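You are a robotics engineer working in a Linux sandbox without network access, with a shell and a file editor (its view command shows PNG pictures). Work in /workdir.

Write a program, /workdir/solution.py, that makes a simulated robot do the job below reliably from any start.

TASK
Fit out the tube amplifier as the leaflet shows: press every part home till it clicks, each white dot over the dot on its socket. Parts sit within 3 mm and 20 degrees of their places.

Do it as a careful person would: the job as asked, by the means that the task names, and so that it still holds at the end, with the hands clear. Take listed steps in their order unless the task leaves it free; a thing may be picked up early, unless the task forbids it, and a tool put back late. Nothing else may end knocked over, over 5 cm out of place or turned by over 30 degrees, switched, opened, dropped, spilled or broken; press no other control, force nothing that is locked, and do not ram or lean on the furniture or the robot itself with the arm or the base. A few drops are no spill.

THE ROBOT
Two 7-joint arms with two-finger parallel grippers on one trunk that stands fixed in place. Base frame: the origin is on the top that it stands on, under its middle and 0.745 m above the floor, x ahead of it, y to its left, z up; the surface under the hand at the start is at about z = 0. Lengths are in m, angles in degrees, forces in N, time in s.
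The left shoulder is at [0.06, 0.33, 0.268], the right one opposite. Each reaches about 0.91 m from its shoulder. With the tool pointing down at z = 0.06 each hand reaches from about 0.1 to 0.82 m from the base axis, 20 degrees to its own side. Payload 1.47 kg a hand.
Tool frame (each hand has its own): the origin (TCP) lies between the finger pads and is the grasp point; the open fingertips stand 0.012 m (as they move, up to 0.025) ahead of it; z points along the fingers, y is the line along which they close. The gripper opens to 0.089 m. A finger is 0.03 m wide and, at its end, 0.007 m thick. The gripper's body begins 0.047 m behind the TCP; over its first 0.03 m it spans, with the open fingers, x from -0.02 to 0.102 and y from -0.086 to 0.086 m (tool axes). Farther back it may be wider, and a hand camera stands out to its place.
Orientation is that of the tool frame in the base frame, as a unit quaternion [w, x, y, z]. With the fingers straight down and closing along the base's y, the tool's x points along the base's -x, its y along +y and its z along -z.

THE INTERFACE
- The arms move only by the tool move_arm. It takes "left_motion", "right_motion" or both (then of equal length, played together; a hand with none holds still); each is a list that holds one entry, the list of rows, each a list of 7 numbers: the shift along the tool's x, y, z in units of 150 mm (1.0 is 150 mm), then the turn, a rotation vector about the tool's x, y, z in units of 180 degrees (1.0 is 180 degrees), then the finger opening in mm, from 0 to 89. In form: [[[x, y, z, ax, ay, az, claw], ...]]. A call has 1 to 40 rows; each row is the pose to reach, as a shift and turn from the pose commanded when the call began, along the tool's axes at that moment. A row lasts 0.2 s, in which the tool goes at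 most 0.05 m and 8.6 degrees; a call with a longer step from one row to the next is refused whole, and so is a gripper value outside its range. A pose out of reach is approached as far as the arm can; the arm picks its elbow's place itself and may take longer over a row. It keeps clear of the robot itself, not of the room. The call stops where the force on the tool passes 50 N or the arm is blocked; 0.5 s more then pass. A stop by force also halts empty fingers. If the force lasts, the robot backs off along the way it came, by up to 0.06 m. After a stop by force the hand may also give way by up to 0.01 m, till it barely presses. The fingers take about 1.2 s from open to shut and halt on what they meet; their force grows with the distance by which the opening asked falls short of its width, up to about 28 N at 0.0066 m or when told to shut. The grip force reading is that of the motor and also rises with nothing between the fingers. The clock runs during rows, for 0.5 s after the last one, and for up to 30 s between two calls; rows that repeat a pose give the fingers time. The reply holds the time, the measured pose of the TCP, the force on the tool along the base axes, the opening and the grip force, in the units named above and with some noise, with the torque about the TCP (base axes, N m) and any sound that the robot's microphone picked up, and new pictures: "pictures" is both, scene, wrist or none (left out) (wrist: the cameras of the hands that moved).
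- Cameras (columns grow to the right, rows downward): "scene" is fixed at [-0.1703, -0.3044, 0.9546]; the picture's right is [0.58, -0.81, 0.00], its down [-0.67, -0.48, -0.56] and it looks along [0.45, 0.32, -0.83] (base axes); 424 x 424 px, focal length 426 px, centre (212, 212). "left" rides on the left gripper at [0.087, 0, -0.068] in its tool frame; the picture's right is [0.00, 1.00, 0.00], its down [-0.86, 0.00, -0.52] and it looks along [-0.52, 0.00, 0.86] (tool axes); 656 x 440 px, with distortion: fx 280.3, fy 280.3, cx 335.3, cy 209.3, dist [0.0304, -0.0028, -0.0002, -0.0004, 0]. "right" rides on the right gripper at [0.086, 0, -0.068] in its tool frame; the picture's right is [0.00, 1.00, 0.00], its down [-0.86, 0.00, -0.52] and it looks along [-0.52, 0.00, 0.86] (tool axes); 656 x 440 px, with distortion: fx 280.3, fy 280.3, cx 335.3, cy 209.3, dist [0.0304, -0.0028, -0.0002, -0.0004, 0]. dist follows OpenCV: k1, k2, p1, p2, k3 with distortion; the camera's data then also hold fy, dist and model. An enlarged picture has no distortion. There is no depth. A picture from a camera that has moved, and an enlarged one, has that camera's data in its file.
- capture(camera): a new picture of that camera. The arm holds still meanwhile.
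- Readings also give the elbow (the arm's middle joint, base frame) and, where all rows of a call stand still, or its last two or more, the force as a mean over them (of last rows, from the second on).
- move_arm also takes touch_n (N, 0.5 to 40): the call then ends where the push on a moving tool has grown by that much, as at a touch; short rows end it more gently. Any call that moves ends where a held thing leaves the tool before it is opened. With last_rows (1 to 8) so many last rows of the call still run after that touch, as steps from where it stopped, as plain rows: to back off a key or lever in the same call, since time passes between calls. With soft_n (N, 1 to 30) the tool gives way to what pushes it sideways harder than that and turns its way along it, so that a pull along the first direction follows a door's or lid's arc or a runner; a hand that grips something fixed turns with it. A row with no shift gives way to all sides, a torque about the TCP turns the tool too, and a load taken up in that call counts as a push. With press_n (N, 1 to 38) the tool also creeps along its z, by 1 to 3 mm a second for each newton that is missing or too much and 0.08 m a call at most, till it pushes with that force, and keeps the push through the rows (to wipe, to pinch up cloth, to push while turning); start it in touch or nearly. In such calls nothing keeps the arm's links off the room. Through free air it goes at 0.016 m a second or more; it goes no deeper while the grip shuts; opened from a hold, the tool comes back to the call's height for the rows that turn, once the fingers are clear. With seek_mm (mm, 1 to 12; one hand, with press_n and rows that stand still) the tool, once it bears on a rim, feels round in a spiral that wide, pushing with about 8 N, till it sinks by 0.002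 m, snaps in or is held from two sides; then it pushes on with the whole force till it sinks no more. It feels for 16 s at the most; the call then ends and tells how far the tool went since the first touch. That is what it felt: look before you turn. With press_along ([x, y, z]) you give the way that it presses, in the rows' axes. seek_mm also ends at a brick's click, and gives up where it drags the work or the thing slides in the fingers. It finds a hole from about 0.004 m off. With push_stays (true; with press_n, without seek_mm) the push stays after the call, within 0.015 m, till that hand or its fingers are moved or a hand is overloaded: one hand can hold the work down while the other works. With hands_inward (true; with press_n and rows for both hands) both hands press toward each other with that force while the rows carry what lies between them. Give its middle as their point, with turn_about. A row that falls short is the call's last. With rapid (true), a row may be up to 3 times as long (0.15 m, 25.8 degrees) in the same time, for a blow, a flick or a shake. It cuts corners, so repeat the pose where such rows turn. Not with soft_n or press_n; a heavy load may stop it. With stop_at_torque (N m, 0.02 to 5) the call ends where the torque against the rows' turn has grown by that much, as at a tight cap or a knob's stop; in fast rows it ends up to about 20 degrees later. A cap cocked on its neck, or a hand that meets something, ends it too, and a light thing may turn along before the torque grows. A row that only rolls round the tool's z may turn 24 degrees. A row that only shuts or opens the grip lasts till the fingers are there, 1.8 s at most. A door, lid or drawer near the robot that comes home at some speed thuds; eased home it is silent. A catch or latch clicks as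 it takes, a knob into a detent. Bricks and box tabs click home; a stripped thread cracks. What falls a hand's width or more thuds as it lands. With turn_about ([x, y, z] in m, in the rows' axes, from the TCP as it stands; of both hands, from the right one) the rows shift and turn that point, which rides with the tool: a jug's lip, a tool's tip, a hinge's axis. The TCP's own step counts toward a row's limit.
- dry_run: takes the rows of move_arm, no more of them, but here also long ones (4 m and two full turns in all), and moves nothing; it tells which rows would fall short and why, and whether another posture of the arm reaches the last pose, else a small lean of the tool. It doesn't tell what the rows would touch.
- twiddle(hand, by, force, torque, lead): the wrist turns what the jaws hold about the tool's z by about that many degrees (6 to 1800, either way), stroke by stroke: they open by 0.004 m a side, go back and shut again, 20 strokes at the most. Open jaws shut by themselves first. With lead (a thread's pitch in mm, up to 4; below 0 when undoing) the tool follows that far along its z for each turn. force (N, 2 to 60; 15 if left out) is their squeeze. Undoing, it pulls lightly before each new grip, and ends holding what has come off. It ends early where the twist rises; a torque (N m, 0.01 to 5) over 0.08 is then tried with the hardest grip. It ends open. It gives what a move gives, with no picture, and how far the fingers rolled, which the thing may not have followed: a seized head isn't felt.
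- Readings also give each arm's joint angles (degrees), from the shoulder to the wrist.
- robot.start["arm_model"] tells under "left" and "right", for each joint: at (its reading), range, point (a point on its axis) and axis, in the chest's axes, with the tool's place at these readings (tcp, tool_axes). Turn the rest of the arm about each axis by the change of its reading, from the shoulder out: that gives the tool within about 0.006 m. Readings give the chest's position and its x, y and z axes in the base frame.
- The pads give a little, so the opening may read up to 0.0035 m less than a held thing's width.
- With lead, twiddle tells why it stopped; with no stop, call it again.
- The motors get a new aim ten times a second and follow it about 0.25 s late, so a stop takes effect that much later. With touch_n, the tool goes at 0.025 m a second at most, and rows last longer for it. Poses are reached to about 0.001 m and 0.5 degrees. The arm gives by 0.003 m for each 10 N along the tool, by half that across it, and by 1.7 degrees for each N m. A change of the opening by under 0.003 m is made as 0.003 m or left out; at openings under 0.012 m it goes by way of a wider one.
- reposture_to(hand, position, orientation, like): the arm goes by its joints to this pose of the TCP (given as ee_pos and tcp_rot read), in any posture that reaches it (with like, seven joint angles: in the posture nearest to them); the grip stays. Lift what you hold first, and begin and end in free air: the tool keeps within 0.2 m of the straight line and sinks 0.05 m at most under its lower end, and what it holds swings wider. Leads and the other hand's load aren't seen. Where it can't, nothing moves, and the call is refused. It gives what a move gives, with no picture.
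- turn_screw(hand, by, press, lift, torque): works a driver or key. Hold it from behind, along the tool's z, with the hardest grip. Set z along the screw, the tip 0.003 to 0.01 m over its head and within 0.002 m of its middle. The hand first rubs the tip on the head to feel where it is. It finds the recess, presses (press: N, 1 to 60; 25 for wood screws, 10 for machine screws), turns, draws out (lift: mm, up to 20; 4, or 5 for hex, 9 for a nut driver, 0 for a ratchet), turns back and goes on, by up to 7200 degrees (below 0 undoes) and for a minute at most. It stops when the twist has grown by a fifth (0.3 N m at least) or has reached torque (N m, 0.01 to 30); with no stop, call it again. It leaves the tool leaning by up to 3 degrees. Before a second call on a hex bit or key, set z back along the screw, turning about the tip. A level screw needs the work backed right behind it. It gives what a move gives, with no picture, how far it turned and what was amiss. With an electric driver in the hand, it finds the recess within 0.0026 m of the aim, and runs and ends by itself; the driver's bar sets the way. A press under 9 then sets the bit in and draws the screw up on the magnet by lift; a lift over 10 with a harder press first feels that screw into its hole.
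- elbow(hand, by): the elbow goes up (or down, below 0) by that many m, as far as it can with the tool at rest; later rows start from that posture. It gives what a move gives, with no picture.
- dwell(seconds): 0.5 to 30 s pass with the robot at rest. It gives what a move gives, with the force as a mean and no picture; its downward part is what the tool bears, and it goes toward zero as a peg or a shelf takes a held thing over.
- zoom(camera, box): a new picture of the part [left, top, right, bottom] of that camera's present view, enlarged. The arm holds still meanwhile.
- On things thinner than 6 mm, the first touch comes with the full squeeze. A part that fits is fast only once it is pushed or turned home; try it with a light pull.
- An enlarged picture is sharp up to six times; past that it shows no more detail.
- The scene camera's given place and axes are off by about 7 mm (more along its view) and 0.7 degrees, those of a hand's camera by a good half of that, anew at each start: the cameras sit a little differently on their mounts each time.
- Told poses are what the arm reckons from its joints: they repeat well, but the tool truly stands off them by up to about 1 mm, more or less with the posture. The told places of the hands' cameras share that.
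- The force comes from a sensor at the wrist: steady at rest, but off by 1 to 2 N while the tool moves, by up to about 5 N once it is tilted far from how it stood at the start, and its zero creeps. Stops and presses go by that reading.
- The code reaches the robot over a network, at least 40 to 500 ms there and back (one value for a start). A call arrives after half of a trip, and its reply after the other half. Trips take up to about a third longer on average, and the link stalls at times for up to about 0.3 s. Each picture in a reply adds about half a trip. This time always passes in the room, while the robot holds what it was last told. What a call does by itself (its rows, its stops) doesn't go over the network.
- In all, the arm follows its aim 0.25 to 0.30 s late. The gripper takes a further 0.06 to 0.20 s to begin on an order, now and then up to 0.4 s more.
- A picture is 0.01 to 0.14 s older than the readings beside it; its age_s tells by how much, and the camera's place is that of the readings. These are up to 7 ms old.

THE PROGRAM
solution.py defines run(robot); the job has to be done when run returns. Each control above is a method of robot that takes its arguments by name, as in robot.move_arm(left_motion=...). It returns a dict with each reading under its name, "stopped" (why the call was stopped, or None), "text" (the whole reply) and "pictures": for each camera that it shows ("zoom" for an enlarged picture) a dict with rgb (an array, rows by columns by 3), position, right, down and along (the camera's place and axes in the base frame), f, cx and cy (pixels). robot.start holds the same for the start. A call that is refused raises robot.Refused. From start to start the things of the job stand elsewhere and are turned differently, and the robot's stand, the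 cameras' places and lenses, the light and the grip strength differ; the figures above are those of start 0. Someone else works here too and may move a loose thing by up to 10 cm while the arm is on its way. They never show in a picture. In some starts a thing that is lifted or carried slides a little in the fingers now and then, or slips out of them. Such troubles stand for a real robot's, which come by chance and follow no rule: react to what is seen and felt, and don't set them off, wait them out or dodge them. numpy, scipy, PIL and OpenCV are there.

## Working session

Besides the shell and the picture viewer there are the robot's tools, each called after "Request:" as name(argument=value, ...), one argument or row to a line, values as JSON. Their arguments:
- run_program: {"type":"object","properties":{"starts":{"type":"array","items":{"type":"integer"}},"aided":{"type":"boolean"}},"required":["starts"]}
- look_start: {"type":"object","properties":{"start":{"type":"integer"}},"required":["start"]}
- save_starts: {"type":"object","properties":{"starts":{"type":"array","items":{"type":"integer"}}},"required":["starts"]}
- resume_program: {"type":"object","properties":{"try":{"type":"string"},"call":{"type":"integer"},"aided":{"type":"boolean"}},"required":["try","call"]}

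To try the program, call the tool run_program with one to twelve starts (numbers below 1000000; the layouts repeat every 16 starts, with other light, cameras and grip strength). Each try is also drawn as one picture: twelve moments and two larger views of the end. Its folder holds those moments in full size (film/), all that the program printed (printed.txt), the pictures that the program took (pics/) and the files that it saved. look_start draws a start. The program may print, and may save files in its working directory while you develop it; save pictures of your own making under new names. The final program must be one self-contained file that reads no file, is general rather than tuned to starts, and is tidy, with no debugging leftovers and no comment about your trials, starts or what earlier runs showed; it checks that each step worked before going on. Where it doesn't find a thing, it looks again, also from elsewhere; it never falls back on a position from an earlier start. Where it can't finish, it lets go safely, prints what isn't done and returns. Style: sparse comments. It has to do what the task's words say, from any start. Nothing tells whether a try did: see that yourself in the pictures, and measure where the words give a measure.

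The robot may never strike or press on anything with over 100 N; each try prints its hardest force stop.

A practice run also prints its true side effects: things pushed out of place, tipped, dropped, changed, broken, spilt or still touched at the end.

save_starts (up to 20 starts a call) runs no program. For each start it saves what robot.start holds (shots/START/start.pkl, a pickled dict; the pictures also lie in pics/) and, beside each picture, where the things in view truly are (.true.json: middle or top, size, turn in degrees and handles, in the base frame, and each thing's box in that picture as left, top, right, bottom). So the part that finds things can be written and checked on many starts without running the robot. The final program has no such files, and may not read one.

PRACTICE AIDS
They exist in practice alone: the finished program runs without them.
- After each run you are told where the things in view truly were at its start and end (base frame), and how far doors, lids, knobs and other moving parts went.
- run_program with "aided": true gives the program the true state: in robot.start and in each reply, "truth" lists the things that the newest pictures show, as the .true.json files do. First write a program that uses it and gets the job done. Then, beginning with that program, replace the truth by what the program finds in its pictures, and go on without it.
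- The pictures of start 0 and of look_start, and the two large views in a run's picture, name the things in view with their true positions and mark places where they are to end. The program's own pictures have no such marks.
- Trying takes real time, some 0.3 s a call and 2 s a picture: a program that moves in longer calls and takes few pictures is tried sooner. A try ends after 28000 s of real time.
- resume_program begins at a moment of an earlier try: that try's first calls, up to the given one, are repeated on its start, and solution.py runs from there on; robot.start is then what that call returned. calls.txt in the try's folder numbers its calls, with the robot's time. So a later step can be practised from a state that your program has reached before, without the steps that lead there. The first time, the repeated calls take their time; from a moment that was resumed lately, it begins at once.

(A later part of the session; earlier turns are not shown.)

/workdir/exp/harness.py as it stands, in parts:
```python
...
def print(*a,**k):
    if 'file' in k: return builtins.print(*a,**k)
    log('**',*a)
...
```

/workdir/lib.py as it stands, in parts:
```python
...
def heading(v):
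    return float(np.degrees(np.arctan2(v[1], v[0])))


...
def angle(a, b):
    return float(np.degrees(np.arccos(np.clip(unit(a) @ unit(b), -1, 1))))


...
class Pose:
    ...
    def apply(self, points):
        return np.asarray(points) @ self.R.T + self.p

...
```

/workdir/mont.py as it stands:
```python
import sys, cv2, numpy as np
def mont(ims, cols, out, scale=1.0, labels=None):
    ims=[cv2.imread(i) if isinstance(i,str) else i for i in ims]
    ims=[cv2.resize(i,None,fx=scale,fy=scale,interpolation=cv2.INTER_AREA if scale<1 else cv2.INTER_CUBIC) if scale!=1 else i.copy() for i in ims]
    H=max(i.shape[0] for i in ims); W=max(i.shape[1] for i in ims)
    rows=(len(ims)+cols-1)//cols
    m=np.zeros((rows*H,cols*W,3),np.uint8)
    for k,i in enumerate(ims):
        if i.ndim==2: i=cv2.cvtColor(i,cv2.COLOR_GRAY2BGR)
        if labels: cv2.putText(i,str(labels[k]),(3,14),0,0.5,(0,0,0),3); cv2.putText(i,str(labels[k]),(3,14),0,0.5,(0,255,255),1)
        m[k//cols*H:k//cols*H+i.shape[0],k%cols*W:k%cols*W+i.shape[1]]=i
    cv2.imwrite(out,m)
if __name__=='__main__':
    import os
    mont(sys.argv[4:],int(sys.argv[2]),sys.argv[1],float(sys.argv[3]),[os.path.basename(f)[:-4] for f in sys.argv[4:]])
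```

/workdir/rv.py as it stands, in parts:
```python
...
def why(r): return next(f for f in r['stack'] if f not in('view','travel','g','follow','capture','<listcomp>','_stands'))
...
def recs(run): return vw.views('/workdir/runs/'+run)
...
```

```bash
cd /workdir && cat train.py && cat sprites.py | head -60 && ls -la runs/030_start81 runs/033_start116 runs/033_start120 && for r in runs/030_* runs/032_* runs/033_*; do echo -n "$r "; du -m $r/views.pkl | cut -f1; done; free -m
```

```text
import os; os.environ['OMP_NUM_THREADS']=os.environ['OPENBLAS_NUM_THREADS']='1'
import numpy as np, cv2, pickle, glob, sys, time, multiprocessing as mp
from scipy.linalg.blas import sgemm
cv2.setNumThreads(0); F=np.float32
NC=15; WID=[24,32,32,32,32]; ENC=[1,1,2,1,1]; UNIT=16.
def shapes():
    S=[(9,12,WID[0])]
    for i,w in enumerate(WID):
        if i: S.append((1,4*WID[i-1],w))
        S+=[(9,w,w)]*ENC[i]
    for i in (3,2,1,0): S+=[(1,WID[i+1],WID[i]),(9,WID[i],WID[i])]
    return S+[(1,WID[0],NC+3)]
SH=shapes(); SIZES=[t*a*b+b for t,a,b in SH]; OFF=np.r_[0,np.cumsum(SIZES)]
def split(v): return [(v[o:o+t*a*b].reshape(t,a,b),v[o+t*a*b:o+t*a*b+b]) for o,(t,a,b) in zip(OFF,SH)]
def padded(x):
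    H,W,C=x.shape; p=np.zeros((H+3,W+2,C),F); p[1:H+1,1:W+1]=x; return p.reshape(-1,C)
def c3(p,w,H,W):
    n=H*(W+2); y=np.empty((n,w.shape[2]),F)
    for a in range(0,n,1024):
        b=min(n,a+1024); yt=y[a:b].T
        for t in range(9):
            o=t//3*(W+2)+t%3; sgemm(1.,w[t].T,p[a+o:b+o].T,1. if t else 0.,yt,overwrite_c=1)
    return y.reshape(H,W+2,-1)[:,:W]
def fold(x): H,W,C=x.shape; return x.reshape(H//2,2,W//2,2,C).transpose(0,2,1,3,4).reshape(H//2,W//2,4*C)
def unfold(x): H,W,C=x.shape; return x.reshape(H,W,2,2,C//4).transpose(0,2,1,3,4).reshape(2*H,2*W,C//4)
def forward(P,img):
    tape=[]; it=iter(range(len(P)))
    def conv(x):
        i=next(it); w,b=P[i]; H,W,C=x.shape
        if len(w)==9: p=padded(x); y=c3(p,w[:],H,W)+b
        else: p=x.reshape(-1,C); y=(p@w[0]+b).reshape(H,W,-1)
        tape.append(p); return y
    acts=[]
    def relu(x): np.maximum(x,0,out=x); acts.append(x); return x
    x=relu(conv(fold(img))); skips=[]
    for i in range(5):
        if i: x=relu(conv(fold(x)))
        for _ in range(ENC[i]): y=conv(x); y+=x; x=relu(y)
        skips.append(x)
    for i in (3,2,1,0):
        x=relu(skips[i]+conv(x).repeat(2,0).repeat(2,1)); y=conv(x); y+=x; x=relu(y)
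    return conv(x),tape,acts
def backward(P,PT,G,d,tape,acts):
    idx=[len(P)]
    def conv(d,need=True):
        idx[0]-=1; i=idx[0]; w,_=P[i]; gw,gb=G[i]; p=tape[i]; H,W,C=d.shape
        if len(w)==1:
            d2=d.reshape(-1,C); gw[0]+=p.T@d2; gb+=np.ones(len(d2),F)@d2; return (d2@w[0].T).reshape(H,W,-1)
        q=padded(d); n=H*(W+2); gb+=np.ones(len(q),F)@q
        for a in range(0,n,1024):
            b=min(n,a+1024); qt=q[W+3+a:W+3+b].T
            for t in range(9):
                o=t//3*(W+2)+t%3; sgemm(1.,qt,p[a+o:b+o].T,1.,gw[t].T,trans_b=1,overwrite_c=1)
        return c3(q,PT[i],H,W) if need else None
    def relu(d): return d*(acts.pop()>0)
    d=conv(d); ds=[]
    for i in range(4):
        d=relu(d); d=relu(d+conv(d)); ds.append(d)
        d=conv(d[::2,::2]+d[1::2,::2]+d[::2,1::2]+d[1::2,1::2])
    for i in (4,3,2,1,0):
        if i<4: d=d+ds[i]
        for _ in range(ENC[i]): d=relu(d); d=d+conv(d)
        if i: d=unfold(conv(relu(d)))
    conv(relu(d),False)
def prep(rgb): return (np.sqrt(rgb.astype(F))*F(.25)-F(2.6))
class Data:
    def __init__(s,pats):
        s.groups=[]
        for pat,w in pats:
            items=[]
            for f in sorted(glob.glob(f'/workdir/ds/{pat}.pkl')):
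                ms=pickle.load(open(f,'rb'))
                if 'jpg' in ms[0]: items+=[m for m in ms for _ in range({'inspect':1,'hover_check':2,'pass_over':2}.get(m['why'],1))]; continue
                mm=np.memmap(f[:-3]+'bin',np.uint8,'r')
                for m in ms: H,W,_=m['shape']; o=m['at']; m['a']=np.asarray(mm[o:o+H*W*3]).reshape(H,W,3); m['b']=np.asarray(mm[o+H*W*3:o+H*W*5]).reshape(H,W,2); items.append(m)
            if items: s.groups.append((items,w))
        s.spr=[(np.load(f[:-9]+'.npy',mmap_mode='r'),np.load(f)) for f in glob.glob('/workdir/ds/spr*_ends.npy')]
        s.p=np.array([w for _,w in s.groups]); s.p=s.p/s.p.sum()
    def pick(s,r):
        g=s.groups[r.choice(len(s.groups),p=s.p)][0]; m=g[r.integers(len(g))]
        if 'jpg' not in m: return m
        a=cv2.imdecode(m['jpg'],1); b=cv2.imdecode(m['png'],0); W=a.shape[1]; return dict(m,a=a,b=np.dstack([b[:,:W],b[:,W:]]))
    def crop(s,r,m,c,mmpx,S,target=None,jit=.3):
        target=target or np.exp(r.uniform(np.log(.5),np.log(1.6))); k=np.clip(mmpx/target,.55,1.35); a=r.uniform(0,7)
        A=k*np.array([[np.cos(a),-np.sin(a)],[np.sin(a),np.cos(a)]])*(1+r.normal(0,.03,2))*[r.choice([-1,1]),1]
        M=np.c_[A,S/2+r.uniform(-jit,jit,2)*S-A@c]
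        rgb=cv2.warpAffine(m['a'],M,(S,S),flags=cv2.INTER_CUBIC if r.random()<.6 else cv2.INTER_LINEAR,borderMode=cv2.BORDER_REFLECT).astype(F)
        ids,hs=cv2.split(cv2.warpAffine(m['b'],M,(S,S),flags=cv2.INTER_NEAREST,borderValue=(255,0)))
        e=m['ends'].copy(); e[:,1:3]=e[:,1:3]@A.T+M[:,2]; e[:,3:5]=e[:,3:5]@A.T+M[:,2]
        return rgb,ids,hs,e,mmpx/k
    def part(s,r,m):
        w=(m['vis']*m['ends'][:,5]**2>120)*(m['ends'][:,5]<2.1)*m.get('focus',1)
        if w.sum()==0: return None
        w=w*np.array([2,1,1.3,1.3,1.5,1.3,2.5])[m['ends'][:,0].astype(int)-8]
        i=r.choice(len(w),p=w/w.sum()); e=m['ends'][i]; return i,(e[1:3]+e[3:5])/2,e[5]
    def sprite(s,r,rgb,ids,hs,ends,mm):
        A,E=s.spr[r.integers(len(s.spr))]; i=r.integers(len(E)); e=E[i]; S=len(ids); mm=np.clip(mm*np.exp(r.normal(0,.15)),.42,1.7); a=r.uniform(0,7); k=.45/mm
        fing=np.argwhere(ids[20:-20,20:-20]==7); c=fing[r.integers(len(fing)),::-1]+20+r.normal(0,12/mm,2) if len(fing)>50 and e[5] else r.uniform(10,S-10,2)
        M=k*np.array([[np.cos(a),-np.sin(a)],[np.sin(a),np.cos(a)]]); M=np.c_[M,c-M@[43.5,43.5]]; im=np.asarray(A[i]).astype(F)/255
        warp=lambda x,sg:cv2.warpAffine(cv2.GaussianBlur(x,(0,0),sg),M,(S,S))
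        soft=warp(im[...,:4],r.uniform(.42,1.)/k); al,h,gr,sh=cv2.split(warp(im[...,3:],.25/k)); body=al>.5
        front=((ids==7)|(ids==255))&(r.random()<.75 or not e[5])
        if ((ids==255)&body).sum()>.1*body.sum() and not e[5] or (front&body).sum()>.6*body.sum() or body.sum()<20: return ends
        if not e[5] and ((ids>=16)&(ids<255)&body).sum()>.05*body.sum(): return ends
        keep=1-cv2.GaussianBlur(front.astype(F),(0,0),.7); rgb*=(1-sh*keep)[...,None]**F(.6)
        bg=cv2.blur(rgb,(int(14/mm)|1,)*2)/255; sa=soft[...,3:]
        col=(np.maximum(soft[...,:3]*F(1.11)/np.maximum(sa,.02),0)**F(2.2)+(gr/np.maximum(al,.3))[...,None]*np.maximum(bg,0)**F(2.2))**F(1/2.2)*255
        if r.random()<.5: col+=F(r.uniform(0,1))*(col*sa+rgb*(1-sa)-cv2.GaussianBlur(col*sa+rgb*(1-sa),(0,0),1.2))
        col=np.clip(col+r.standard_normal((S,S,1),F)*F(r.uniform(0,3)),0,255); sa=sa*keep[...,None]; rgb+=(col-rgb)*sa
        body&=~front; ids[body]=16+len(ends); hs[body]=np.clip(h[body]/al[body]*255,0,255)
        return np.vstack([ends,np.r_[e[0],(e[1:5].reshape(2,2)@M[:,:2].T+M[:,2]).ravel(),mm]])
    def sample(s,r,S=160):
        m=s.pick(r); u=r.random(); p=s.part(r,m) if u<.62 else None; H,W,_=m['shape']
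        if p: c,mm=np.clip(p[1],30,[W-30,H-30]),p[2]
        elif u<.76 and len(m['sock']): c,mm=m['sock'][r.integers(len(m['sock']))].astype(float),m['scale']
        else: c,mm=r.uniform(50,[W-50,H-50]),m['scale']
        rgb,ids,hs,ends,mm=s.crop(r,m,c,mm,S)
        if r.random()<.15:
            k=cv2.GaussianBlur((ids==0).astype(F),(0,0),1.)[...,None]
            rgb=rgb*(1-k)+k*(rgb[...,r.permutation(3)]*r.uniform(.4,1.5,3).astype(F)+F(r.uniform(0,40)))
        if r.random()<.35:
            for _ in range(r.integers(1,4)):
                n=s.pick(r); p=s.part(r,n)
                if not p or p[2]/mm>1.35 or p[2]/mm<.5: continue
                a,b,h,e,_=s.crop(r,n,p[1],p[2],S,mm,.4); k=(b==16+p[0])
                if (cv2.dilate(k.astype(np.uint8),np.ones((5,5),np.uint8))&((b==255)|(b==7))).sum()>8: continue
                sh=cv2.blur(k.astype(F),(9,9)); rgb*=(1-F(r.uniform(0,.6))*np.roll(sh,r.integers(-3,4,2),(0,1)))[...,None]
                al=cv2.GaussianBlur(k.astype(F),(3,3),.6)[...,None]; rgb=rgb*(1-al)+a*al
                ids[k]=16+len(ends); hs[k]=h[k]; ends=np.vstack([ends,e[p[0]]])
        if s.spr and r.random()<.4:
            for _ in range(r.integers(1,4)): ends=s.sprite(r,rgb,ids,hs,ends,mm)
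        g=np.exp(r.normal(0,.16)+r.normal(0,.05,3)).astype(F); gam=F(np.exp(r.normal(0,.12)))
        rgb=255*(np.maximum(rgb,0)/255*g)**gam
        grey=rgb@np.full((3,1),1/3,F); rgb=grey+(rgb-grey)*F(np.exp(r.normal(0,.13)))
        if r.random()<.3: rgb=cv2.GaussianBlur(rgb,(0,0),r.uniform(.4,1.))
        if r.random()<.6: rgb+=r.standard_normal(rgb.shape,F)*F(r.uniform(0,5))
        return np.clip(rgb,0,255),ids,hs,ends
CW=np.array([1,1,1.3,1,1,1,4,.7,3,3,3,4,3,5,6],F); EYE=np.eye(NC+1,dtype=F)[:,:NC]
def loss(out,ids,hs,ends):
    lut=np.full(256,NC); lut[:8]=range(8); lut[16:16+len(ends)]=ends[:,0]; c=lut[ids]
    T=(EYE[c[::2,::2]]+EYE[c[1::2,::2]]+EYE[c[::2,1::2]]+EYE[c[1::2,1::2]])*F(.25); mass=T@np.ones(NC,F)
    w=cv2.dilate(T@CW,np.ones((5,5),np.uint8))*(mass>.9)
    z=out[...,:NC]; e=np.exp(np.clip(z-z.max(-1,keepdims=True),-40,0)); p=e/(e@np.ones(NC,F))[...,None]; n=F(w.size)
    d=np.zeros_like(out); d[...,:NC]=(p-T)*(w/n)[...,None]; l1=-(w*((T*np.log(p+1e-7))@np.ones(NC,F))).sum()/n
    i=ids[::2,::2]; k=(i==ids[1::2,1::2])&(i>=16)&(i<255); l2=np.zeros(3)
    if k.any():
        j=i[k]-16; yy,xx=np.nonzero(k); u=np.stack([xx,yy],1)*2+.5; mid=(ends[:,1:3]+ends[:,3:5])/2; n=np.hypot(*(ends[:,3:5]-ends[:,1:3]).T)
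        t=np.c_[(mid[j]-u)/UNIT,(hs[::2,::2][k]/255+hs[1::2,1::2][k]/255)-1]
        area=np.bincount(j)[j]; size=n[j]+20/ends[j,5].clip(.6,1.3)
        ww=(.15*np.minimum(area,60)/60/area)[:,None]*np.c_[(60/size)[:,None]*[.7,.7],np.where(ends[j,0]==12,6.,np.where(ends[j,0]>12,4.,2.5))]
        er=out[k][:,NC:]-t; eps=np.array([.15,.15,.5]); rt=np.sqrt(er**2+eps**2)
        e=ww*(rt-eps); l2=np.array([e[:,:2].sum(),e[ends[j,0]!=12,2].sum(),e[ends[j,0]==12,2].sum()]); dd=d[k]; dd[:,NC:]=ww*er/rt; d[k]=dd
    return d,l1,l2
def newton(G):
    X=G/(np.linalg.norm(G)+1e-9); tr=X.shape[0]>X.shape[1]; X=X.T if tr else X
    for _ in range(5): A=X@X.T; X=3.4445*X+(-4.775*A+2.0315*A@A)@X
    return X.T if tr else X
def quant(v,step=.22):
    q=v.copy(); ints=[]; sc=[]
    for i,(w,b) in enumerate(split(q)):
        s=np.float16(np.maximum(w.std()*(step if 0<i<len(SH)-1 else .04),np.abs(w).max()/127)).astype(F); n=np.round(w/s); w[:]=n*s; ints.append(n.astype(np.int8)); sc.append(s)
    return q,ints,sc
def work(W,Gs,seed,pats,B,conn):
    r=np.random.default_rng(seed); D=Data(pats); P=split(W); G=split(Gs)
    def step():
        Gs[:]=0; PT=[np.ascontiguousarray(w[::-1].transpose(0,2,1)) for w,_ in P]; L=np.zeros(4)
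        for _ in range(B):
            rgb,ids,hs,ends=D.sample(r); out,tape,acts=forward(P,prep(rgb)); d,a,b=loss(out,ids,hs,ends); backward(P,PT,G,d,tape,acts); L+=np.r_[a,b]
        return L/B
    if conn is None: return step
    while conn.recv(): conn.send(step())
if __name__=='__main__':
    name,init,steps,lr,pats=sys.argv[1],sys.argv[2],int(sys.argv[3]),float(sys.argv[4]),eval(sys.argv[5]); B=4
    N=OFF[-1]; W,G0,G1=[np.frombuffer(mp.RawArray('f',int(N)),F) for _ in range(3)]; r=np.random.default_rng(); V=np.zeros(N,F)
    if init=='-':
        for i,(w,b) in enumerate(split(V)):
            t,a,c=w.shape; w[:]=r.normal(0,np.sqrt(2/(t*a))*(.3 if t==9 and i else .1 if i==len(SH)-1 else .7),w.shape)
    else: V[:]=np.load(init)
    a,b=mp.Pipe(); pr=mp.Process(target=work,args=(W,G1,r.integers(1<<30),pats,B,b),daemon=True); pr.start(); step=work(W,G0,r.integers(1<<30),pats,B,None)
    M=np.zeros(N,F); M2=np.zeros(N,F); t0=time.time(); acc=[]; gn=None
    for it in range(1,steps+1):
        f=it/steps; W[:]=quant(V)[0] if f>.93 else V
        a.send(1); L=(step()+a.recv())/2; g=(G0+G1)/(2*B); acc.append(L)
        n=np.linalg.norm(g); gn=n if gn is None else .98*gn+.02*min(n,2*gn); g*=min(1,2*gn/n)
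        l=lr*min(1,it/100)*min(1,(1-f)/.6+.01); M=.95*M+.05*g; M2=.995*M2+.005*g*g; U=.95*M+.05*g
        A=(U/(1-.95**it)/(np.sqrt(M2/(1-.995**it))+1e-9)).astype(F)
        for i,((w,bb),(u,_),(aw,ab)) in enumerate(zip(split(V),split(U),split(A))):
            t,ci,co=w.shape; bb-=l*.5*ab
            if i==len(SH)-1: w-=l*.5*aw
            else: w*=1-l*.015; w-=l*newton(u.reshape(-1,co)).reshape(w.shape)
        if it%500==0 or it==50:
            print(it,np.mean(acc,0).round(4),round(time.time()-t0),flush=True); acc=[]; np.save(f'/workdir/tmp/{name}.npy',V)
    a.send(0); np.save(f'/workdir/tmp/{name}.npy',V)
"""python3 sprites.py N OUT: knob / jewel sprites, 88x88 at .45 mm/px; channels r g b alpha height ground shadow"""
import numpy as np, cv2, sys, pickle
F=np.float32; S=88; RES=.45
def unit(v): return v/np.maximum(np.linalg.norm(v,axis=-1,keepdims=True),1e-9)
def one(r,jewel):
    L=18. if jewel else 17.; u=r.random()
    tilt=0 if u<.17 else r.normal(88,2) if u<.57 else r.uniform(20,45) if u<.67 else 180 if u<.75 and not jewel else np.degrees(np.arccos(r.uniform(-1,1)))
    free=u>=.75 or r.random()<.08
    t,az=np.radians(tilt),r.uniform(0,7); ax=np.array([np.sin(t)*np.cos(az),np.sin(t)*np.sin(az),np.cos(t)])
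    e1=unit(np.cross(ax,r.normal(size=3))); R=np.c_[e1,np.cross(ax,e1),ax].astype(F)
    el=np.arcsin(r.uniform(.1 if free else .55,1)); eye=np.array([np.cos(el),0,np.sin(el)]); C=np.c_[[0,1,0],np.cross(-eye,[0,1,0]),-eye].astype(F); D=r.uniform(110,300)
    if jewel:
        rd=r.uniform(7.8,8.8); zb=r.uniform(9,10.5); zz=np.linspace(0,1,5); hole=r.uniform(4.3,6); deep=r.uniform(5,8); amp=0
        prof=np.array([(0,9.5),(zb-.8,9.5),(zb,9.1)]+[(zb+.05+(L-zb-.05)*np.sin(a*1.35)/np.sin(1.35),rd*np.cos(a*1.35)+1.2*a) for a in zz])
    else:
        rb=r.uniform(11.4,12.); zg=r.uniform(10.8,12.6); hole=r.uniform(2.8,3.3); deep=10; amp=r.uniform(.25,.7); g=r.uniform(.1,.7); disc=r.uniform(7.6,8.6)
        prof=np.array([(0,rb),(zg-.7,rb+.1),(zg-.2,rb-g),(zg+.4,12.4),(r.uniform(14.2,15.4),12.4),(L,r.uniform(10.3,11.2))])
    def f(p):
        z=p[...,2]+L/2; rr=np.hypot(p[...,0],p[...,1]); rad=np.interp(z,*prof.T)
        if amp: rad=rad-amp*np.abs(np.sin(6*np.arctan2(p[...,1],p[...,0])))
        return np.maximum(np.maximum(rr-rad,np.abs(z-L/2)-L/2),np.minimum(hole-rr,deep-z))
    N=S*2; g=(np.stack(np.meshgrid(np.arange(N),np.arange(N)),-1)-(N-1)/2)*RES/2
    d=unit(np.concatenate([g/D,np.ones((N,N,1))],-1)@C.T).astype(F); o=(eye*D).astype(F)
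    m=np.hypot(g[...,0],g[...,1])<15.5; dl=d[m]@R; ol=o@R; tt=np.full(len(dl),D-16,F); live=np.arange(len(dl)); hit=np.zeros(len(dl),bool)
    for _ in range(60):
        v=f(ol+dl[live]*tt[live,None]); tt[live]+=np.maximum(v*.65,0); hit[live[v<.03]]=True; live=live[(v>=.03)&(tt[live]<D+16)]
    p=(ol+dl*tt[:,None])[hit]; n=unit(np.stack([f(p+e*.08)-f(p-e*.08) for e in np.eye(3)],-1)); z=p[:,2]+L/2; rr=np.hypot(p[:,0],p[:,1])
    dome=(z>zb+.1) if jewel else None
    if jewel and r.random()<.8:
        k=r.choice([8,10,12]); a=np.round(np.arctan2(n[:,1],n[:,0])*k/6.283)*6.283/k; h=np.hypot(n[:,0],n[:,1]); n[dome]=np.c_[h*np.cos(a),h*np.sin(a),n[:,2]][dome]
    n=n@R.T; V=-d[m][hit]; P=p@R.T; low=P[:,2].min() if tilt<1 else -(abs(ax[2])*L/2+np.sin(t)*prof[:,1].max()*.95); up=P[:,2]-low
    refl=2*np.sum(n*V,1,keepdims=True)*n-V; nl=r.integers(2,5); Ls=unit(r.normal(size=(nl,3))*[.8,.8,.3]+[0,0,1]); w=r.dirichlet(np.ones(nl))
    amb=r.uniform(.2,.6); ao=1 if free else np.clip(.55+up/r.uniform(8,25),0,1)
    diff=((1-amb)*np.clip(n@Ls.T,0,1)@w*1.25+amb*(.62+.38*n[:,2])+r.uniform(0,.3)*np.clip(np.sum(n*V,1),0,1))*ao
    def spec(k): return np.clip(refl@Ls.T,0,1)**k@w
    blobs=unit(r.normal(size=(7,3))); env=r.uniform(.08,.5)+np.clip(refl@blobs.T,0,1)**r.uniform(3,25)@r.uniform(0,.9,7)+r.uniform(1,5)*spec(r.uniform(6,30))
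    below=np.clip(.5-refl[:,2]*3,0,1)*(.5 if free else 1); tint=np.exp(r.normal(.02,.08)*np.array([1,0,-1])+r.normal(0,.03,3))
    if jewel:
        col=(env*(1-below))[:,None]*[.85,.85,.88]; gr=below*r.uniform(.45,.95)*ao
        red=np.array([r.uniform(.55,1.),r.uniform(.005,.03),r.uniform(.005,.025)])
        col[dome]=((diff+r.uniform(0,.25))[:,None]*red+(r.uniform(.2,2.5)*spec(r.uniform(15,90))+.02*env)[:,None])[dome]; gr[dome]=.02
    else:
        cream=np.array([1,.86,.55])**r.uniform(.7,1.7)*r.uniform(.65,.9)
        col=diff[:,None]*cream+r.uniform(0,.3)*spec(r.uniform(5,25))[:,None]; gr=(.5-.5*n[:,2])*r.uniform(.15,.6)
        b=(z>L-.3)&(rr<disc); col[b]=((env*(1-below)+.1*below)[:,None]*np.array([1,.47,.06])**r.uniform(.75,1.5)*r.uniform(.3,1.1))[b]; gr[b]=0
    inside=(rr<hole+.15)&(z>.15)&(z<deep+.5); dark=(np.exp(-z/r.uniform(.7,3.5))*.6+r.uniform(.005,.25 if jewel else .04)); col[inside]*=dark[inside,None]; gr[inside]*=dark[inside]
    col=col*tint*np.exp(r.normal(-.05,.38)); im=np.zeros((N,N,7),F); idx=np.nonzero(m); idx=tuple(i[hit] for i in idx)
    im[idx]=np.c_[np.clip(col,0,1.25)**(1/2.2)/1.11,np.ones(len(z)),np.clip(z/L,0,1),np.clip(gr,0,1),np.zeros(len(z))]
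    if not free:
        G=o+d*((low-o[2])/d[...,2])[...,None]; dist=np.maximum(f(G@R),0); sh=r.uniform(.25,.75)*np.exp(-(dist/r.uniform(2.5,7))**1.5)
        if r.random()<.6:
            hard=np.min([f((G[::2,::2]+Ls[0]*s)@R) for s in range(1,30,3)],0)<0
            sh=np.maximum(sh,cv2.GaussianBlur(cv2.resize(hard.astype(F),(N,N)),(0,0),r.uniform(3,12))*r.uniform(.1,.45))
        im[...,6]=sh*np.clip((N*RES/4-np.hypot(g[...,0],g[...,1]))/5,0,1)
    c=(np.outer([-L/2,L/2],ax)-o)@C; ends=c[:,:2]/c[:,2:]*D/RES+(S-1)/2
    return np.uint8(cv2.resize(im,(S,S),interpolation=cv2.INTER_AREA).clip(0,1)*255+.5),np.r_[14 if jewel else 13,ends.ravel(),free]
if __name__=='__main__':
    r=np.random.default_rng(); out=[one(r,i%5<2) for i in range(int(sys.argv[1]))]
    np.save(sys.argv[2]+'.npy',np.array([a for a,_ in out])); np.save(sys.argv[2]+'_ends.npy',np.array([b for _,b in out]))
runs/030_start81:
total 31904
drwxr-xr-x  4 agent agent     4096 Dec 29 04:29 .
drwxr-xr-x 95 agent agent     4096 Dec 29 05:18 ..
-rw-r--r--  1 agent agent    32796 Jan  1  1970 calls.txt
drwxr-xr-x  2 agent agent     4096 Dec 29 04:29 film
-rw-r--r--  1 agent agent  1515681 Jan  1  1970 film.png
-rw-r--r--  1 agent agent    33155 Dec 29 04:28 log.txt
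-rw-r--r--  1 agent agent    34642 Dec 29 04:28 moves.txt
drwxr-xr-x  2 agent agent    20480 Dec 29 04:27 pics
-rw-r--r--  1 agent agent       47 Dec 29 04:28 printed.txt
-rw-r--r--  1 agent agent   175291 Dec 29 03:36 solution.py
-rw-r--r--  1 agent agent 30808740 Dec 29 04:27 views.pkl

runs/033_start116:
total 28364
drwxr-xr-x  4 agent agent     4096 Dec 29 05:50 .
drwxr-xr-x 95 agent agent     4096 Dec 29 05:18 ..
-rw-r--r--  1 agent agent    19332 Jan  1  1970 calls.txt
drwxr-xr-x  2 agent agent     4096 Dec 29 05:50 film
-rw-r--r--  1 agent agent  1408368 Jan  1  1970 film.png
-rw-r--r--  1 agent agent    13645 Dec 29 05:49 log.txt
-rw-r--r--  1 agent agent   449939 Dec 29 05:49 moves.pkl
-rw-r--r--  1 agent agent    21283 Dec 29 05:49 moves.txt
drwxr-xr-x  2 agent agent    16384 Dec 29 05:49 pics
-rw-r--r--  1 agent agent        7 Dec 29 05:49 printed.txt
-rw-r--r--  1 agent agent   184926 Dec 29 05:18 solution.py
-rw-r--r--  1 agent agent 26887319 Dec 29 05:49 views.pkl

runs/033_start120:
total 27160
drwxr-xr-x  4 agent agent     4096 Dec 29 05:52 .
drwxr-xr-x 95 agent agent     4096 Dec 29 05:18 ..
-rw-r--r--  1 agent agent    18250 Jan  1  1970 calls.txt
drwxr-xr-x  2 agent agent     4096 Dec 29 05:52 film
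-rw-r--r--  1 agent agent  1417447 Jan  1  1970 film.png
-rw-r--r--  1 agent agent    17006 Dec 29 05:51 log.txt
-rw-r--r--  1 agent agent   409579 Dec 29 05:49 moves.pkl
-rw-r--r--  1 agent agent    24163 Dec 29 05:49 moves.txt
drwxr-xr-x  2 agent agent    20480 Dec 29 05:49 pics
-rw-r--r--  1 agent agent        7 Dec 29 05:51 printed.txt
-rw-r--r--  1 agent agent   184926 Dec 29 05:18 solution.py
-rw-r--r--  1 agent agent 25672343 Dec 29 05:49 views.pkl
runs/030_start80 32
runs/030_start81 30
runs/030_start82 27
runs/030_start83 42
runs/030_start84 37
runs/030_start85 25
runs/030_start87 31
runs/030_start88 65
runs/030_start89 32
runs/030_start90 31
runs/030_start93 29
runs/030_start94 44
runs/032_start100 7
runs/032_start104 8
runs/032_start96 5
runs/033_start101 15
runs/033_start102 29
runs/033_start105 28
runs/033_start107 28
runs/033_start109 13
runs/033_start110 26
runs/033_start111 14
runs/033_start116 26
runs/033_start120 25
runs/033_start97 24
runs/033_start98 13
runs/033_start99 24
               total        used        free      shared  buff/cache   available
Mem:            3984         290        3762          13         111        3694
Swap:              0           0           0
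```

```bash
cd /workdir && for s in 98 109; do echo == $s; awk '/press_home/{f=1} f' runs/033_start$s/log.txt | grep -E "seat|bear|pushed|heard|thumb|holds|caught|\*\*|hover|home true|held foot" | cut -c1-230 | sed -n '1,200p' > /tmp/x$s.txt; wc -l /tmp/x$s.txt; done; grep -n "pushed" /tmp/x98.txt | cut -c1-120
```

```text
== 98
102 /tmp/x98.txt
== 109
83 /tmp/x109.txt
5:[92 133s]     pushed small tube None clicks 1 F [-0.2 -0.8  0.8] off base [-0.4 -0.3] tool [ 0.4 -0.4] z -1.1
12:[146 215s]     pushed small tube None clicks 1 F [-0.2 -1.4  1. ] off base [-0.4 -0.5] tool [0.5 0.3] z -1.0
19:[200 295s]     pushed small tube None clicks 1 F [-0.5 -0.5  0.9] off base [ 0.4 -0.4] tool [ 0.5 -0.3] z -0.9
29:[277 400s]     pushed shield None clicks -1 F [ 0.3 -1.2  0.7] off base [-1.1 -0.2] tool [ 1.  -0.2] z -10.3
46:[377 539s]     pushed shield None clicks 0 F [-0.5 -1.9  1. ] off base [-1.  1.] tool [1.3 0.8] z -9.6
61:[460 655s]     pushed shield None clicks 1 F [-0.1 -1.8  0.5] off base [ 1.4 -1.4] tool [-1.9 -0.6] z -2.3
70:[517 729s]     pushed knob None clicks 1 F [ 0.3 -3.6  0.1] off base [-1.4 -0.6] tool [-1.3  0.9] z -0.4
80:[622 882s]     pushed knob None clicks 1 F [-0.6  3.3 -0.9] off base [-0.3  0.2] tool [0.3 0.1] z -1.3
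97:[723 1000s]     pushed knob None clicks 1 F [-0.9 -0.6  1.3] off base [-0.9 -1.4] tool [-0.1  1.6] z -4.5
102:[769 1064s]     pushed pilot jewel None clicks 1 F [-1.7  3.4 -0.4] off base [ 0.6 -0.3] tool [0.5 0.5] z -4.4
```

```bash
cd /workdir && sed -n '20,102p' /tmp/x98.txt | cut -c1-210; echo ======; sed -n '18,60p' /tmp/x109.txt | cut -c1-210
```

```text
[200 295s]     home true-est [ 0.1 -0.3  0. ] tilt 0 0 yaw -172.0 -90
[237 356s]     held foot [-1.2  0.4 65. ] tilt [ 0.4 -0.5] 0.64
[241 363s]     seat left (0, -0.04) try 1 tool x 180 chassis -90 lean 0.6
[241 363s]     hover true-est [ 0.1 -0.3  0.8] tilt 0 0 yaw -17.0 -180
[247 373s]     bear 57.0:0 54.9:0 54.2:2 54.2:5
[252 378s]     bear 57.8:2 55.7:2 54.7:6/3
[253 378s]     heard: pop
[257 382s]     bear 56.3:0 54.8:1 54.7:5
[276 399s]     bear 56.2:-0 54.7:-0 54.5:4 53.7:4 50.3:1/3 46.5:-0 45.0:2 45.0:5 44.9:7 44.9:10 44.9:13 44.8:17 44.8:20 44.8:22 44.7:26 44.6:28 35.0:14/7~2.7
[277 400s]     pushed shield None clicks -1 F [ 0.3 -1.2  0.7] off base [-1.1 -0.2] tool [ 1.  -0.2] z -10.3
[277 400s]     home true-est [ 0.5 -0.3  1.5] tilt 1 0 yaw -15.0 -90
[281 404s]     caught True
[283 408s] thumb left ('shield', (0, -0.04)) 
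[301 425s]     heard: snap
[304 428s]     bear 50.7:-0 48.7:-0 46.8:0 45.5:2 45.4:5 45.3:8 45.2:11 45.2:14 45.1:15 45.0:19 45.0:22 44.9:25 44.8:28 44.8:31 43.7:33 43.7:36 43.7:39 43.6:43
[306 430s]     thumbed False 0
[306 430s]     home true-est [ 1.5 -1.3 -0.5] tilt 0 0 yaw -16.0 -90
[306 430s] holds left ('shield', (0, -0.04))  
[310 438s]     heard: pop
[347 504s]     held foot [ 0.2  0.5 65.5] tilt [-0.5 -0.4] 0.64
[351 510s]     seat left (-0.055, -0.04) try 1 tool x 165 chassis -90 lean 0.6
[351 510s]     hover true-est [0.2 0.2 0.7] tilt 1 0 yaw 57.0 180
[357 519s]     bear 56.8:1 54.8:0 53.8:2~1.1 53.7:5/3
[358 520s]     heard: pop
[359 521s]     heard: snap
[376 537s]     bear 57.1:0 54.7:-0 54.0:3 51.0:-0/2~1.7 49.4:-0 48.1:1/3 46.6:0/3 45.0:3 45.0:5~1.0 44.9:8 44.9:12 44.8:15~1.0 44.8:18~1.2 44.8:21~1.2 44.7:25~1.1 44.6:28~1.2 35.4:14/4~2.9
[377 539s]     pushed shield None clicks 0 F [-0.5 -1.9  1. ] off base [-1.  1.] tool [1.3 0.8] z -9.6
[377 539s]     home true-est [ 0.8 -0.   1.5] tilt 2 0 yaw 60.0 -90
[381 544s]     caught True
[383 547s] thumb left ('shield', (-0.055, -0.04)) 
[400 563s]     heard: snap
[400 563s]     bear 50.3:-0 47.9:-1 46.1:-1 45.6:3 45.7:4 45.5:8 45.4:11 45.3:14 45.3:17 45.2:21 45.1:22 45.1:26 45.0:29 43.8:31
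[402 566s]     thumbed True 1
[402 566s]     home true-est [ 1.8 -1.  -0.5] tilt 0 0 yaw 57.0 -90
[437 628s]     held foot [-0.6  0.6 65.3] tilt [-0.2 -0.5] 0.68
[441 634s]     seat left (0.055, -0.04) try 1 tool x 155 chassis -90 lean 0.6
[441 634s]     hover true-est [0.4 0.1 2.1] tilt 0 0 yaw 20.0 170
[448 644s]     heard: pop
[449 645s]     heard: snap
[459 654s]     heard: snap
[459 654s]     bear 57.2:-0~1.0 55.3:-0~1.0 53.9:1 53.8:3 50.5:1/3 47.1:0 45.3:0 45.2:3 45.2:6 45.1:7 45.1:11 44.9:14 44.8:17 44.7:20 44.6:23 43.2:22/5~2.0
[460 655s]     pushed shield None clicks 1 F [-0.1 -1.8  0.5] off base [ 1.4 -1.4] tool [-1.9 -0.6] z -2.3
[460 655s]     home true-est [ 1.5 -1.6 -0.5] tilt 0 0 yaw 20.0 -90
[487 700s]     seat left (0.055, -0.082) try 1 tool x -10 chassis -90 lean 0.1
[487 700s]     hover true-est [ 1.1 -0.   0.6] tilt 0 0 yaw -114.0 -10
[492 705s]     bear 59.8:0 58.7:2 58.4:5
[497 710s]     bear 59.9:0 58.6:2 58.4:6
[501 714s]     bear 60.0:2 60.0:6
[516 728s]     heard: snap
[516 728s]     bear 60.1:-0 57.8:0 57.8:2 54.9:1/2 51.9:-0 50.0:-1 49.6:2 49.5:5 49.5:8 49.4:11 49.4:14 49.3:18 48.0:19
[517 729s]     pushed knob None clicks 1 F [ 0.3 -3.6  0.1] off base [-1.4 -0.6] tool [-1.3  0.9] z -0.4
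[517 729s]     home true-est [-0.  -1.3  0. ] tilt 0 0 yaw -114.0 -90
[536 759s] ** Setback: the fingers met something beside the knob
[552 784s] ** Setback: the left hand has no clear way to its goal
[596 858s]     seat right (0, -0.082) try 1 tool x 170 chassis -90 lean 0.1
[596 858s]     hover true-est [ -0.1 -55.3 -31.9] tilt 0 0 yaw -114.0 50
[601 864s]     bear 59.6:-0 58.0:1 57.7:5
[606 868s]     bear 59.4:0 58.9:1 58.5:6
[621 881s]     heard: snap
[621 881s]     bear 60.3:0 58.1:0 55.8:0 53.5:0 51.3:0 50.5:0 48.9:3 48.8:6 48.7:11 48.6:13 48.4:18 48.4:19 47.3:22
[622 882s]     pushed knob None clicks 1 F [-0.6  3.3 -0.9] off base [-0.3  0.2] tool [0.3 0.1] z -1.3
[622 882s]     home true-est [ -0.8 -54.6   0. ] tilt 0 0 yaw -114.0 -90
[648 932s]     seat left (-0.055, -0.082) try 1 tool x -30 chassis -90 lean 0.2
[648 932s]     hover true-est [ 0.7 -0.2 -0.3] tilt 0 0 yaw 3.0 90
[653 938s]     bear 59.6:0 58.6:3 58.5:5
[658 942s]     bear 59.4:0 58.7:3 58.6:6/2
[663 947s]     bear 59.7:1 59.7:4 59.7:8
[669 952s]     bear 59.7:-0 59.0:2~1.0 58.9:3/3 58.8:9~1.1
[675 957s]     bear 59.6:-0 58.3:2 58.3:4 58.0:7
[681 963s]     bear 59.4:0~1.1 57.9:1~1.1 57.7:4 57.7:7/3
[686 967s]     bear 60.4:-0 59.5:3 59.3:7
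[690 971s]     bear 59.8:1 59.8:5/2
[694 974s]     bear 59.8:-0 59.4:5
[700 979s]     bear 59.7:-0~1.0 58.6:2~1.3 58.3:3/2~1.2 57.8:5/4~1.4
[704 983s]     bear 60.0:0 59.8:5
[722 999s]     heard: snap
[722 999s]     bear 60.3:-0 58.1:0~1.1 55.8:1 53.9:1 51.5:1 49.6:0 49.2:3 49.1:6 49.2:10 49.1:13 49.1:17 48.9:21 47.7:23 47.0:24 45.4:25 44.0:25
[723 1000s]     pushed knob None clicks 1 F [-0.9 -0.6  1.3] off base [-0.9 -1.4] tool [-0.1  1.6] z -4.5
[723 1000s]     home true-est [-0.5 -1.8  0. ] tilt 0 0 yaw -5.0 -90
[751 1046s]     seat right (0.11, -0.085) try 1 tool x 20 chassis -90 lean 0.0
[768 1063s]     heard: snap
[768 1063s]     bear 58.3:-0 56.1:-0 54.0:0 51.8:0 49.8:-0 49.1:2 49.0:7/2 49.0:10 48.9:14 48.8:18 48.7:20 47.9:24 46.9:25 44.8:25 44.1:29/3
[769 1064s]     pushed pilot jewel None clicks 1 F [-1.7  3.4 -0.4] off base [ 0.6 -0.3] tool [0.5 0.5] z -4.4
======
[218 346s]     bear 54.8:0 52.7:0 52.0:3 51.6:4/3 48.6:0/3 47.9:8~1.3 47.8:9/2 47.8:12 46.6:14~1.1
[219 347s]     pushed small tube None clicks 1 F [ 0.9 -0.8  0.8] off base [ 0.1 -1.1] tool [1.  0.5] z -1.9
[219 347s]     home true-est [ 0.6 -1.5  0. ] tilt 0 0 yaw -148.0 175
[256 408s]     held foot [ 0.7 -0.2 66. ] tilt [-0.5  0.1] 0.85
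[260 416s]     seat left (-0.055, -0.04) try 1 tool x -45 chassis 175 lean 0.5
[260 416s]     hover true-est [ 0.5 -0.   2.7] tilt 1 0 yaw -144.0 -45
[268 428s]     heard: pop
[269 430s]     heard: snap
[280 441s]     bear 56.9:0 54.6:0 53.1:0 52.6:2 52.2:4 47.2:0~1.5 45.4:-0 43.4:1/2 43.4:3 43.2:6 43.2:10 43.1:13 43.1:15 43.0:18 43.0:21 42.9:25 42.9:27 33.3:15~2.5
[281 442s]     pushed shield None clicks 0 F [-0.2  0.1  0.5] off base [-1.5  1.1] tool [-1.8  0.3] z -11.6
[281 442s]     home true-est [ 0.7 -1.3  1.5] tilt 2 0 yaw -150.0 175
[285 448s]     caught True
[287 451s] thumb left ('shield', (-0.055, -0.04)) 
[303 469s]     heard: snap
[303 469s]     bear 50.3:-0 48.2:-0 46.1:-0 46.0:4 45.8:5 45.7:8 45.6:12 45.7:15 45.6:18 45.5:21 45.4:24 45.4:28 44.5:30
[305 471s]     thumbed True 1
[305 471s]     home true-est [ 0.7 -1.3 -0.5] tilt 0 0 yaw -147.0 175
[317 489s] ** Setback: the shield has moved
[355 560s]     held foot [-0.5  0.  65.6] tilt [-0.1 -0.1] 0.76
[359 568s]     seat right (0, -0.04) try 1 tool x 90 chassis 175 lean 0.1
[359 568s]     hover true-est [ 0.4 -0.6 -1.1] tilt 1 0 yaw -157.0 -105
[377 590s]     heard: snap
[377 590s]     bear 57.4:0 55.2:0~1.2 53.1:0 51.0:-0 49.8:-0 48.0:0~1.0 47.9:3~1.2 47.8:6 47.8:8 47.8:11 47.7:13 47.5:16 45.9:16 45.8:19 45.7:21 45.1:23
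[378 591s]     pushed shield None clicks 1 F [ 1.7  0.8 -0.7] off base [ 0.7 -0.7] tool [-0.7  0.7] z -0.4
[378 591s]     home true-est [ 2.  -0.8 -0.5] tilt 0 0 yaw -162.0 175
[415 650s]     held foot [ 1.   0.4 67.4] tilt [-0.6 -0.5] 0.8
[419 657s]     seat left (0.055, -0.04) try 1 tool x -180 chassis 175 lean 0.7
[419 657s]     hover true-est [-0.7 -0.6  3.9] tilt 1 0 yaw 45.0 164
[436 678s]     heard: snap
[436 678s]     bear 56.8:0 54.6:0 53.6:0 51.9:2 49.3:1/2 47.4:0 45.3:0 43.4:1 43.3:5 43.3:7 43.1:12 43.1:15 43.0:19 42.9:22 41.7:23/3~1.6
[437 679s]     pushed shield None clicks 1 F [ 0.5 -0.3  0.7] off base [ 1.4 -0.8] tool [-1.4 -0.7] z -3.8
[437 679s]     home true-est [ 0.1 -0.4 -0.5] tilt 0 0 yaw 45.0 175
[462 727s]     seat left (-0.055, -0.082) try 1 tool x 65 chassis 175 lean 0.1
[462 727s]     hover true-est [ 0.2 -0.6 -0. ] tilt 0 0 yaw -15.0 34
[468 734s]     bear 59.5:-0 58.4:1 58.2:4 58.1:8/2
[474 740s]     bear 59.4:-0 58.9:4 58.8:3/4 58.6:10/3
[488 754s]     heard: snap
[488 754s]     bear 59.2:0 57.9:2~1.1 56.8:2/4 54.6:1/3 51.6:1 49.5:1 49.3:4~1.4 49.2:8~1.1 49.2:10 49.0:14~1.1 49.0:17~1.1 47.8:18~1.0
[489 755s]     pushed knob None clicks 1 F [ 0.9 -0.4  0.3] off base [1.3 0.4] tool [1. 1.] z -0.7
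[489 755s]     home true-est [1.5 0.7 0. ] tilt 0 0 yaw -14.0 175
[511 790s]     seat left (0.055, -0.082) try 1 tool x -70 chassis 175 lean 0.0
[511 790s]     hover true-est [ 0.7 -0.8  0.2] tilt 0 0 yaw 43.0 -146
[523 804s]     heard: snap
```

```bash
cd /workdir && export OMP_NUM_THREADS=1 && cat vw.py && cat > tmp/seg.py <<'E'
import sys; sys.path.insert(0,'/workdir')
from rv import *
import collections
for run in sys.argv[1:]:
    R=recs(run); print(run,len(R),collections.Counter(why(r) for r in R).most_common())
    S=collections.OrderedDict()
    for i,r in enumerate(R):
        for l,P,id_,doubt,fresh in r.get('known',[]):
            k=(l,id_); s=S.setdefault(k,[])
            if not s or np.abs(s[-1][2][0]-P[0]).max()>1e-6 or np.abs(s[-1][2][1]-P[1]).max()>1e-6 or s[-1][1]<i-1: s.append([i,i,P,fresh])
            s[-1][1]=i
    for (l,_),s in S.items():
        if l>=13 and len(sys.argv)<3: print(l,[(a,b,(Pose(*P).apply(Z*.009)*1000).round().tolist(),round(angle(P[1][:,2],Z)),round(heading(P[1][:,2])),f) for a,b,P,f in s])
print([ (t['name'],t.keys()) for t in R[5]['truth']][:3],[t['name'] for t in R[25]['truth']])
E
python3 tmp/seg.py 033_start116 | cut -c1-330
```

```text
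import pickle,cv2,numpy as np
def views(d):
    f=open(d+'/views.pkl','rb'); V=[]
    while True:
        try: V.append(pickle.load(f))
        except Exception: return V
def rgb(v): return cv2.imdecode(v['jpg'],1)
033_start116 180 [('look', 56), ('extra_view', 52), ('take', 28), ('lay', 26), ('sweep', 18)]
13 [(0, 65, [127.0, -109.0, 12.0], 87, -170, 0)]
13 [(0, 26, [175.0, -204.0, 19.0], 0, 0, 0)]
13 [(0, 20, [101.0, -214.0, 9.0], 0, 0, 0)]
14 [(0, 32, [151.0, 478.0, 19.0], 0, 0, 0)]
13 [(21, 82, [414.0, 89.0, 14.0], 70, 123, 1), (83, 83, [412.0, 94.0, 15.0], 61, 127, 2)]
13 [(27, 44, [211.0, -30.0, 12.0], 87, -53, 0), (120, 179, [243.0, -9.0, 12.0], 87, -121, 0)]
14 [(33, 37, [411.0, 183.0, 12.0], 70, 173, 1), (38, 38, [411.0, 185.0, 12.0], 65, 173, 2)]
14 [(39, 55, [417.0, 147.0, 15.0], 90, 111, 1), (56, 58, [420.0, 142.0, 10.0], 94, 112, 2), (59, 59, [421.0, 141.0, 10.0], 87, 114, 2)]
13 [(45, 50, [238.0, -97.0, 19.0], 0, 0, 0)]
13 [(51, 95, [306.0, -108.0, 22.0], 87, -65, 0)]
14 [(60, 88, [381.0, 226.0, 10.0], 90, -3, 1), (89, 89, [380.0, 227.0, 10.0], 88, -7, 2)]
13 [(66, 71, [413.0, 134.0, 9.0], 0, 0, 0)]
13 [(72, 77, [394.0, 38.0, 12.0], 87, 71, 0)]
13 [(78, 119, [403.0, 151.0, 12.0], 87, 81, 0)]
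13 [(84, 124, [408.0, 99.0, 16.0], 90, 102, 1), (125, 125, [412.0, 91.0, 13.0], 99, 100, 2)]
14 [(90, 100, [385.0, -6.0, 10.0], 90, -37, 1), (101, 101, [384.0, -5.0, 10.0], 91, -36, 2)]
13 [(96, 137, [276.0, -128.0, 22.0], 87, 130, 0)]
14 [(102, 106, [315.0, -138.0, 25.0], 20, -10, 1), (107, 107, [308.0, -136.0, 19.0], 0, 175, 2)]
14 [(108, 112, [243.0, -103.0, 22.0], 70, 143, 1), (113, 113, [240.0, -101.0, 22.0], 66, 143, 2)]
14 [(114, 172, [319.0, -123.0, 26.0], 20, 23, 1), (173, 173, [310.0, -126.0, 19.0], 0, 5, 2)]
13 [(126, 130, [410.0, 229.0, 14.0], 90, -90, 1), (131, 131, [411.0, 229.0, 13.0], 87, -89, 2)]
13 [(132, 160, [327.0, -27.0, 14.0], 100, -157, 1), (161, 161, [330.0, -24.0, 13.0], 87, -158, 2)]
13 [(138, 143, [259.0, -117.0, 22.0], 87, 31, 0)]
13 [(144, 149, [275.0, -96.0, 22.0], 87, -65, 0)]
13 [(150, 155, [211.0, -116.0, 22.0], 87, -42, 0)]
13 [(156, 167, [263.0, -113.0, 22.0], 87, 154, 0)]
13 [(162, 178, [315.0, -39.0, 13.0], 90, 9, 1), (179, 179, [312.0, -40.0, 13.0], 86, 9, 2)]
13 [(168, 179, [280.0, -94.0, 22.0], 87, -108, 0)]
14 [(174, 179, [291.0, -146.0, 24.0], 70, 148, 1)]
[('tube amplifier chassis', dict_keys(['name', 'centre', 'size', 'yaw', 'tilt', 'foot_top_z'])), ('black power tube', dict_keys(['name', 'centre', 'size', 'yaw', 'tilt', 'foot_top_z'])), ('black power tube', dict_keys(['name', 'centre', 'size', 'yaw', 'tilt', 'foot_top_z']))] ['tube amplifier chassis', 'black power tube', 'black
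```

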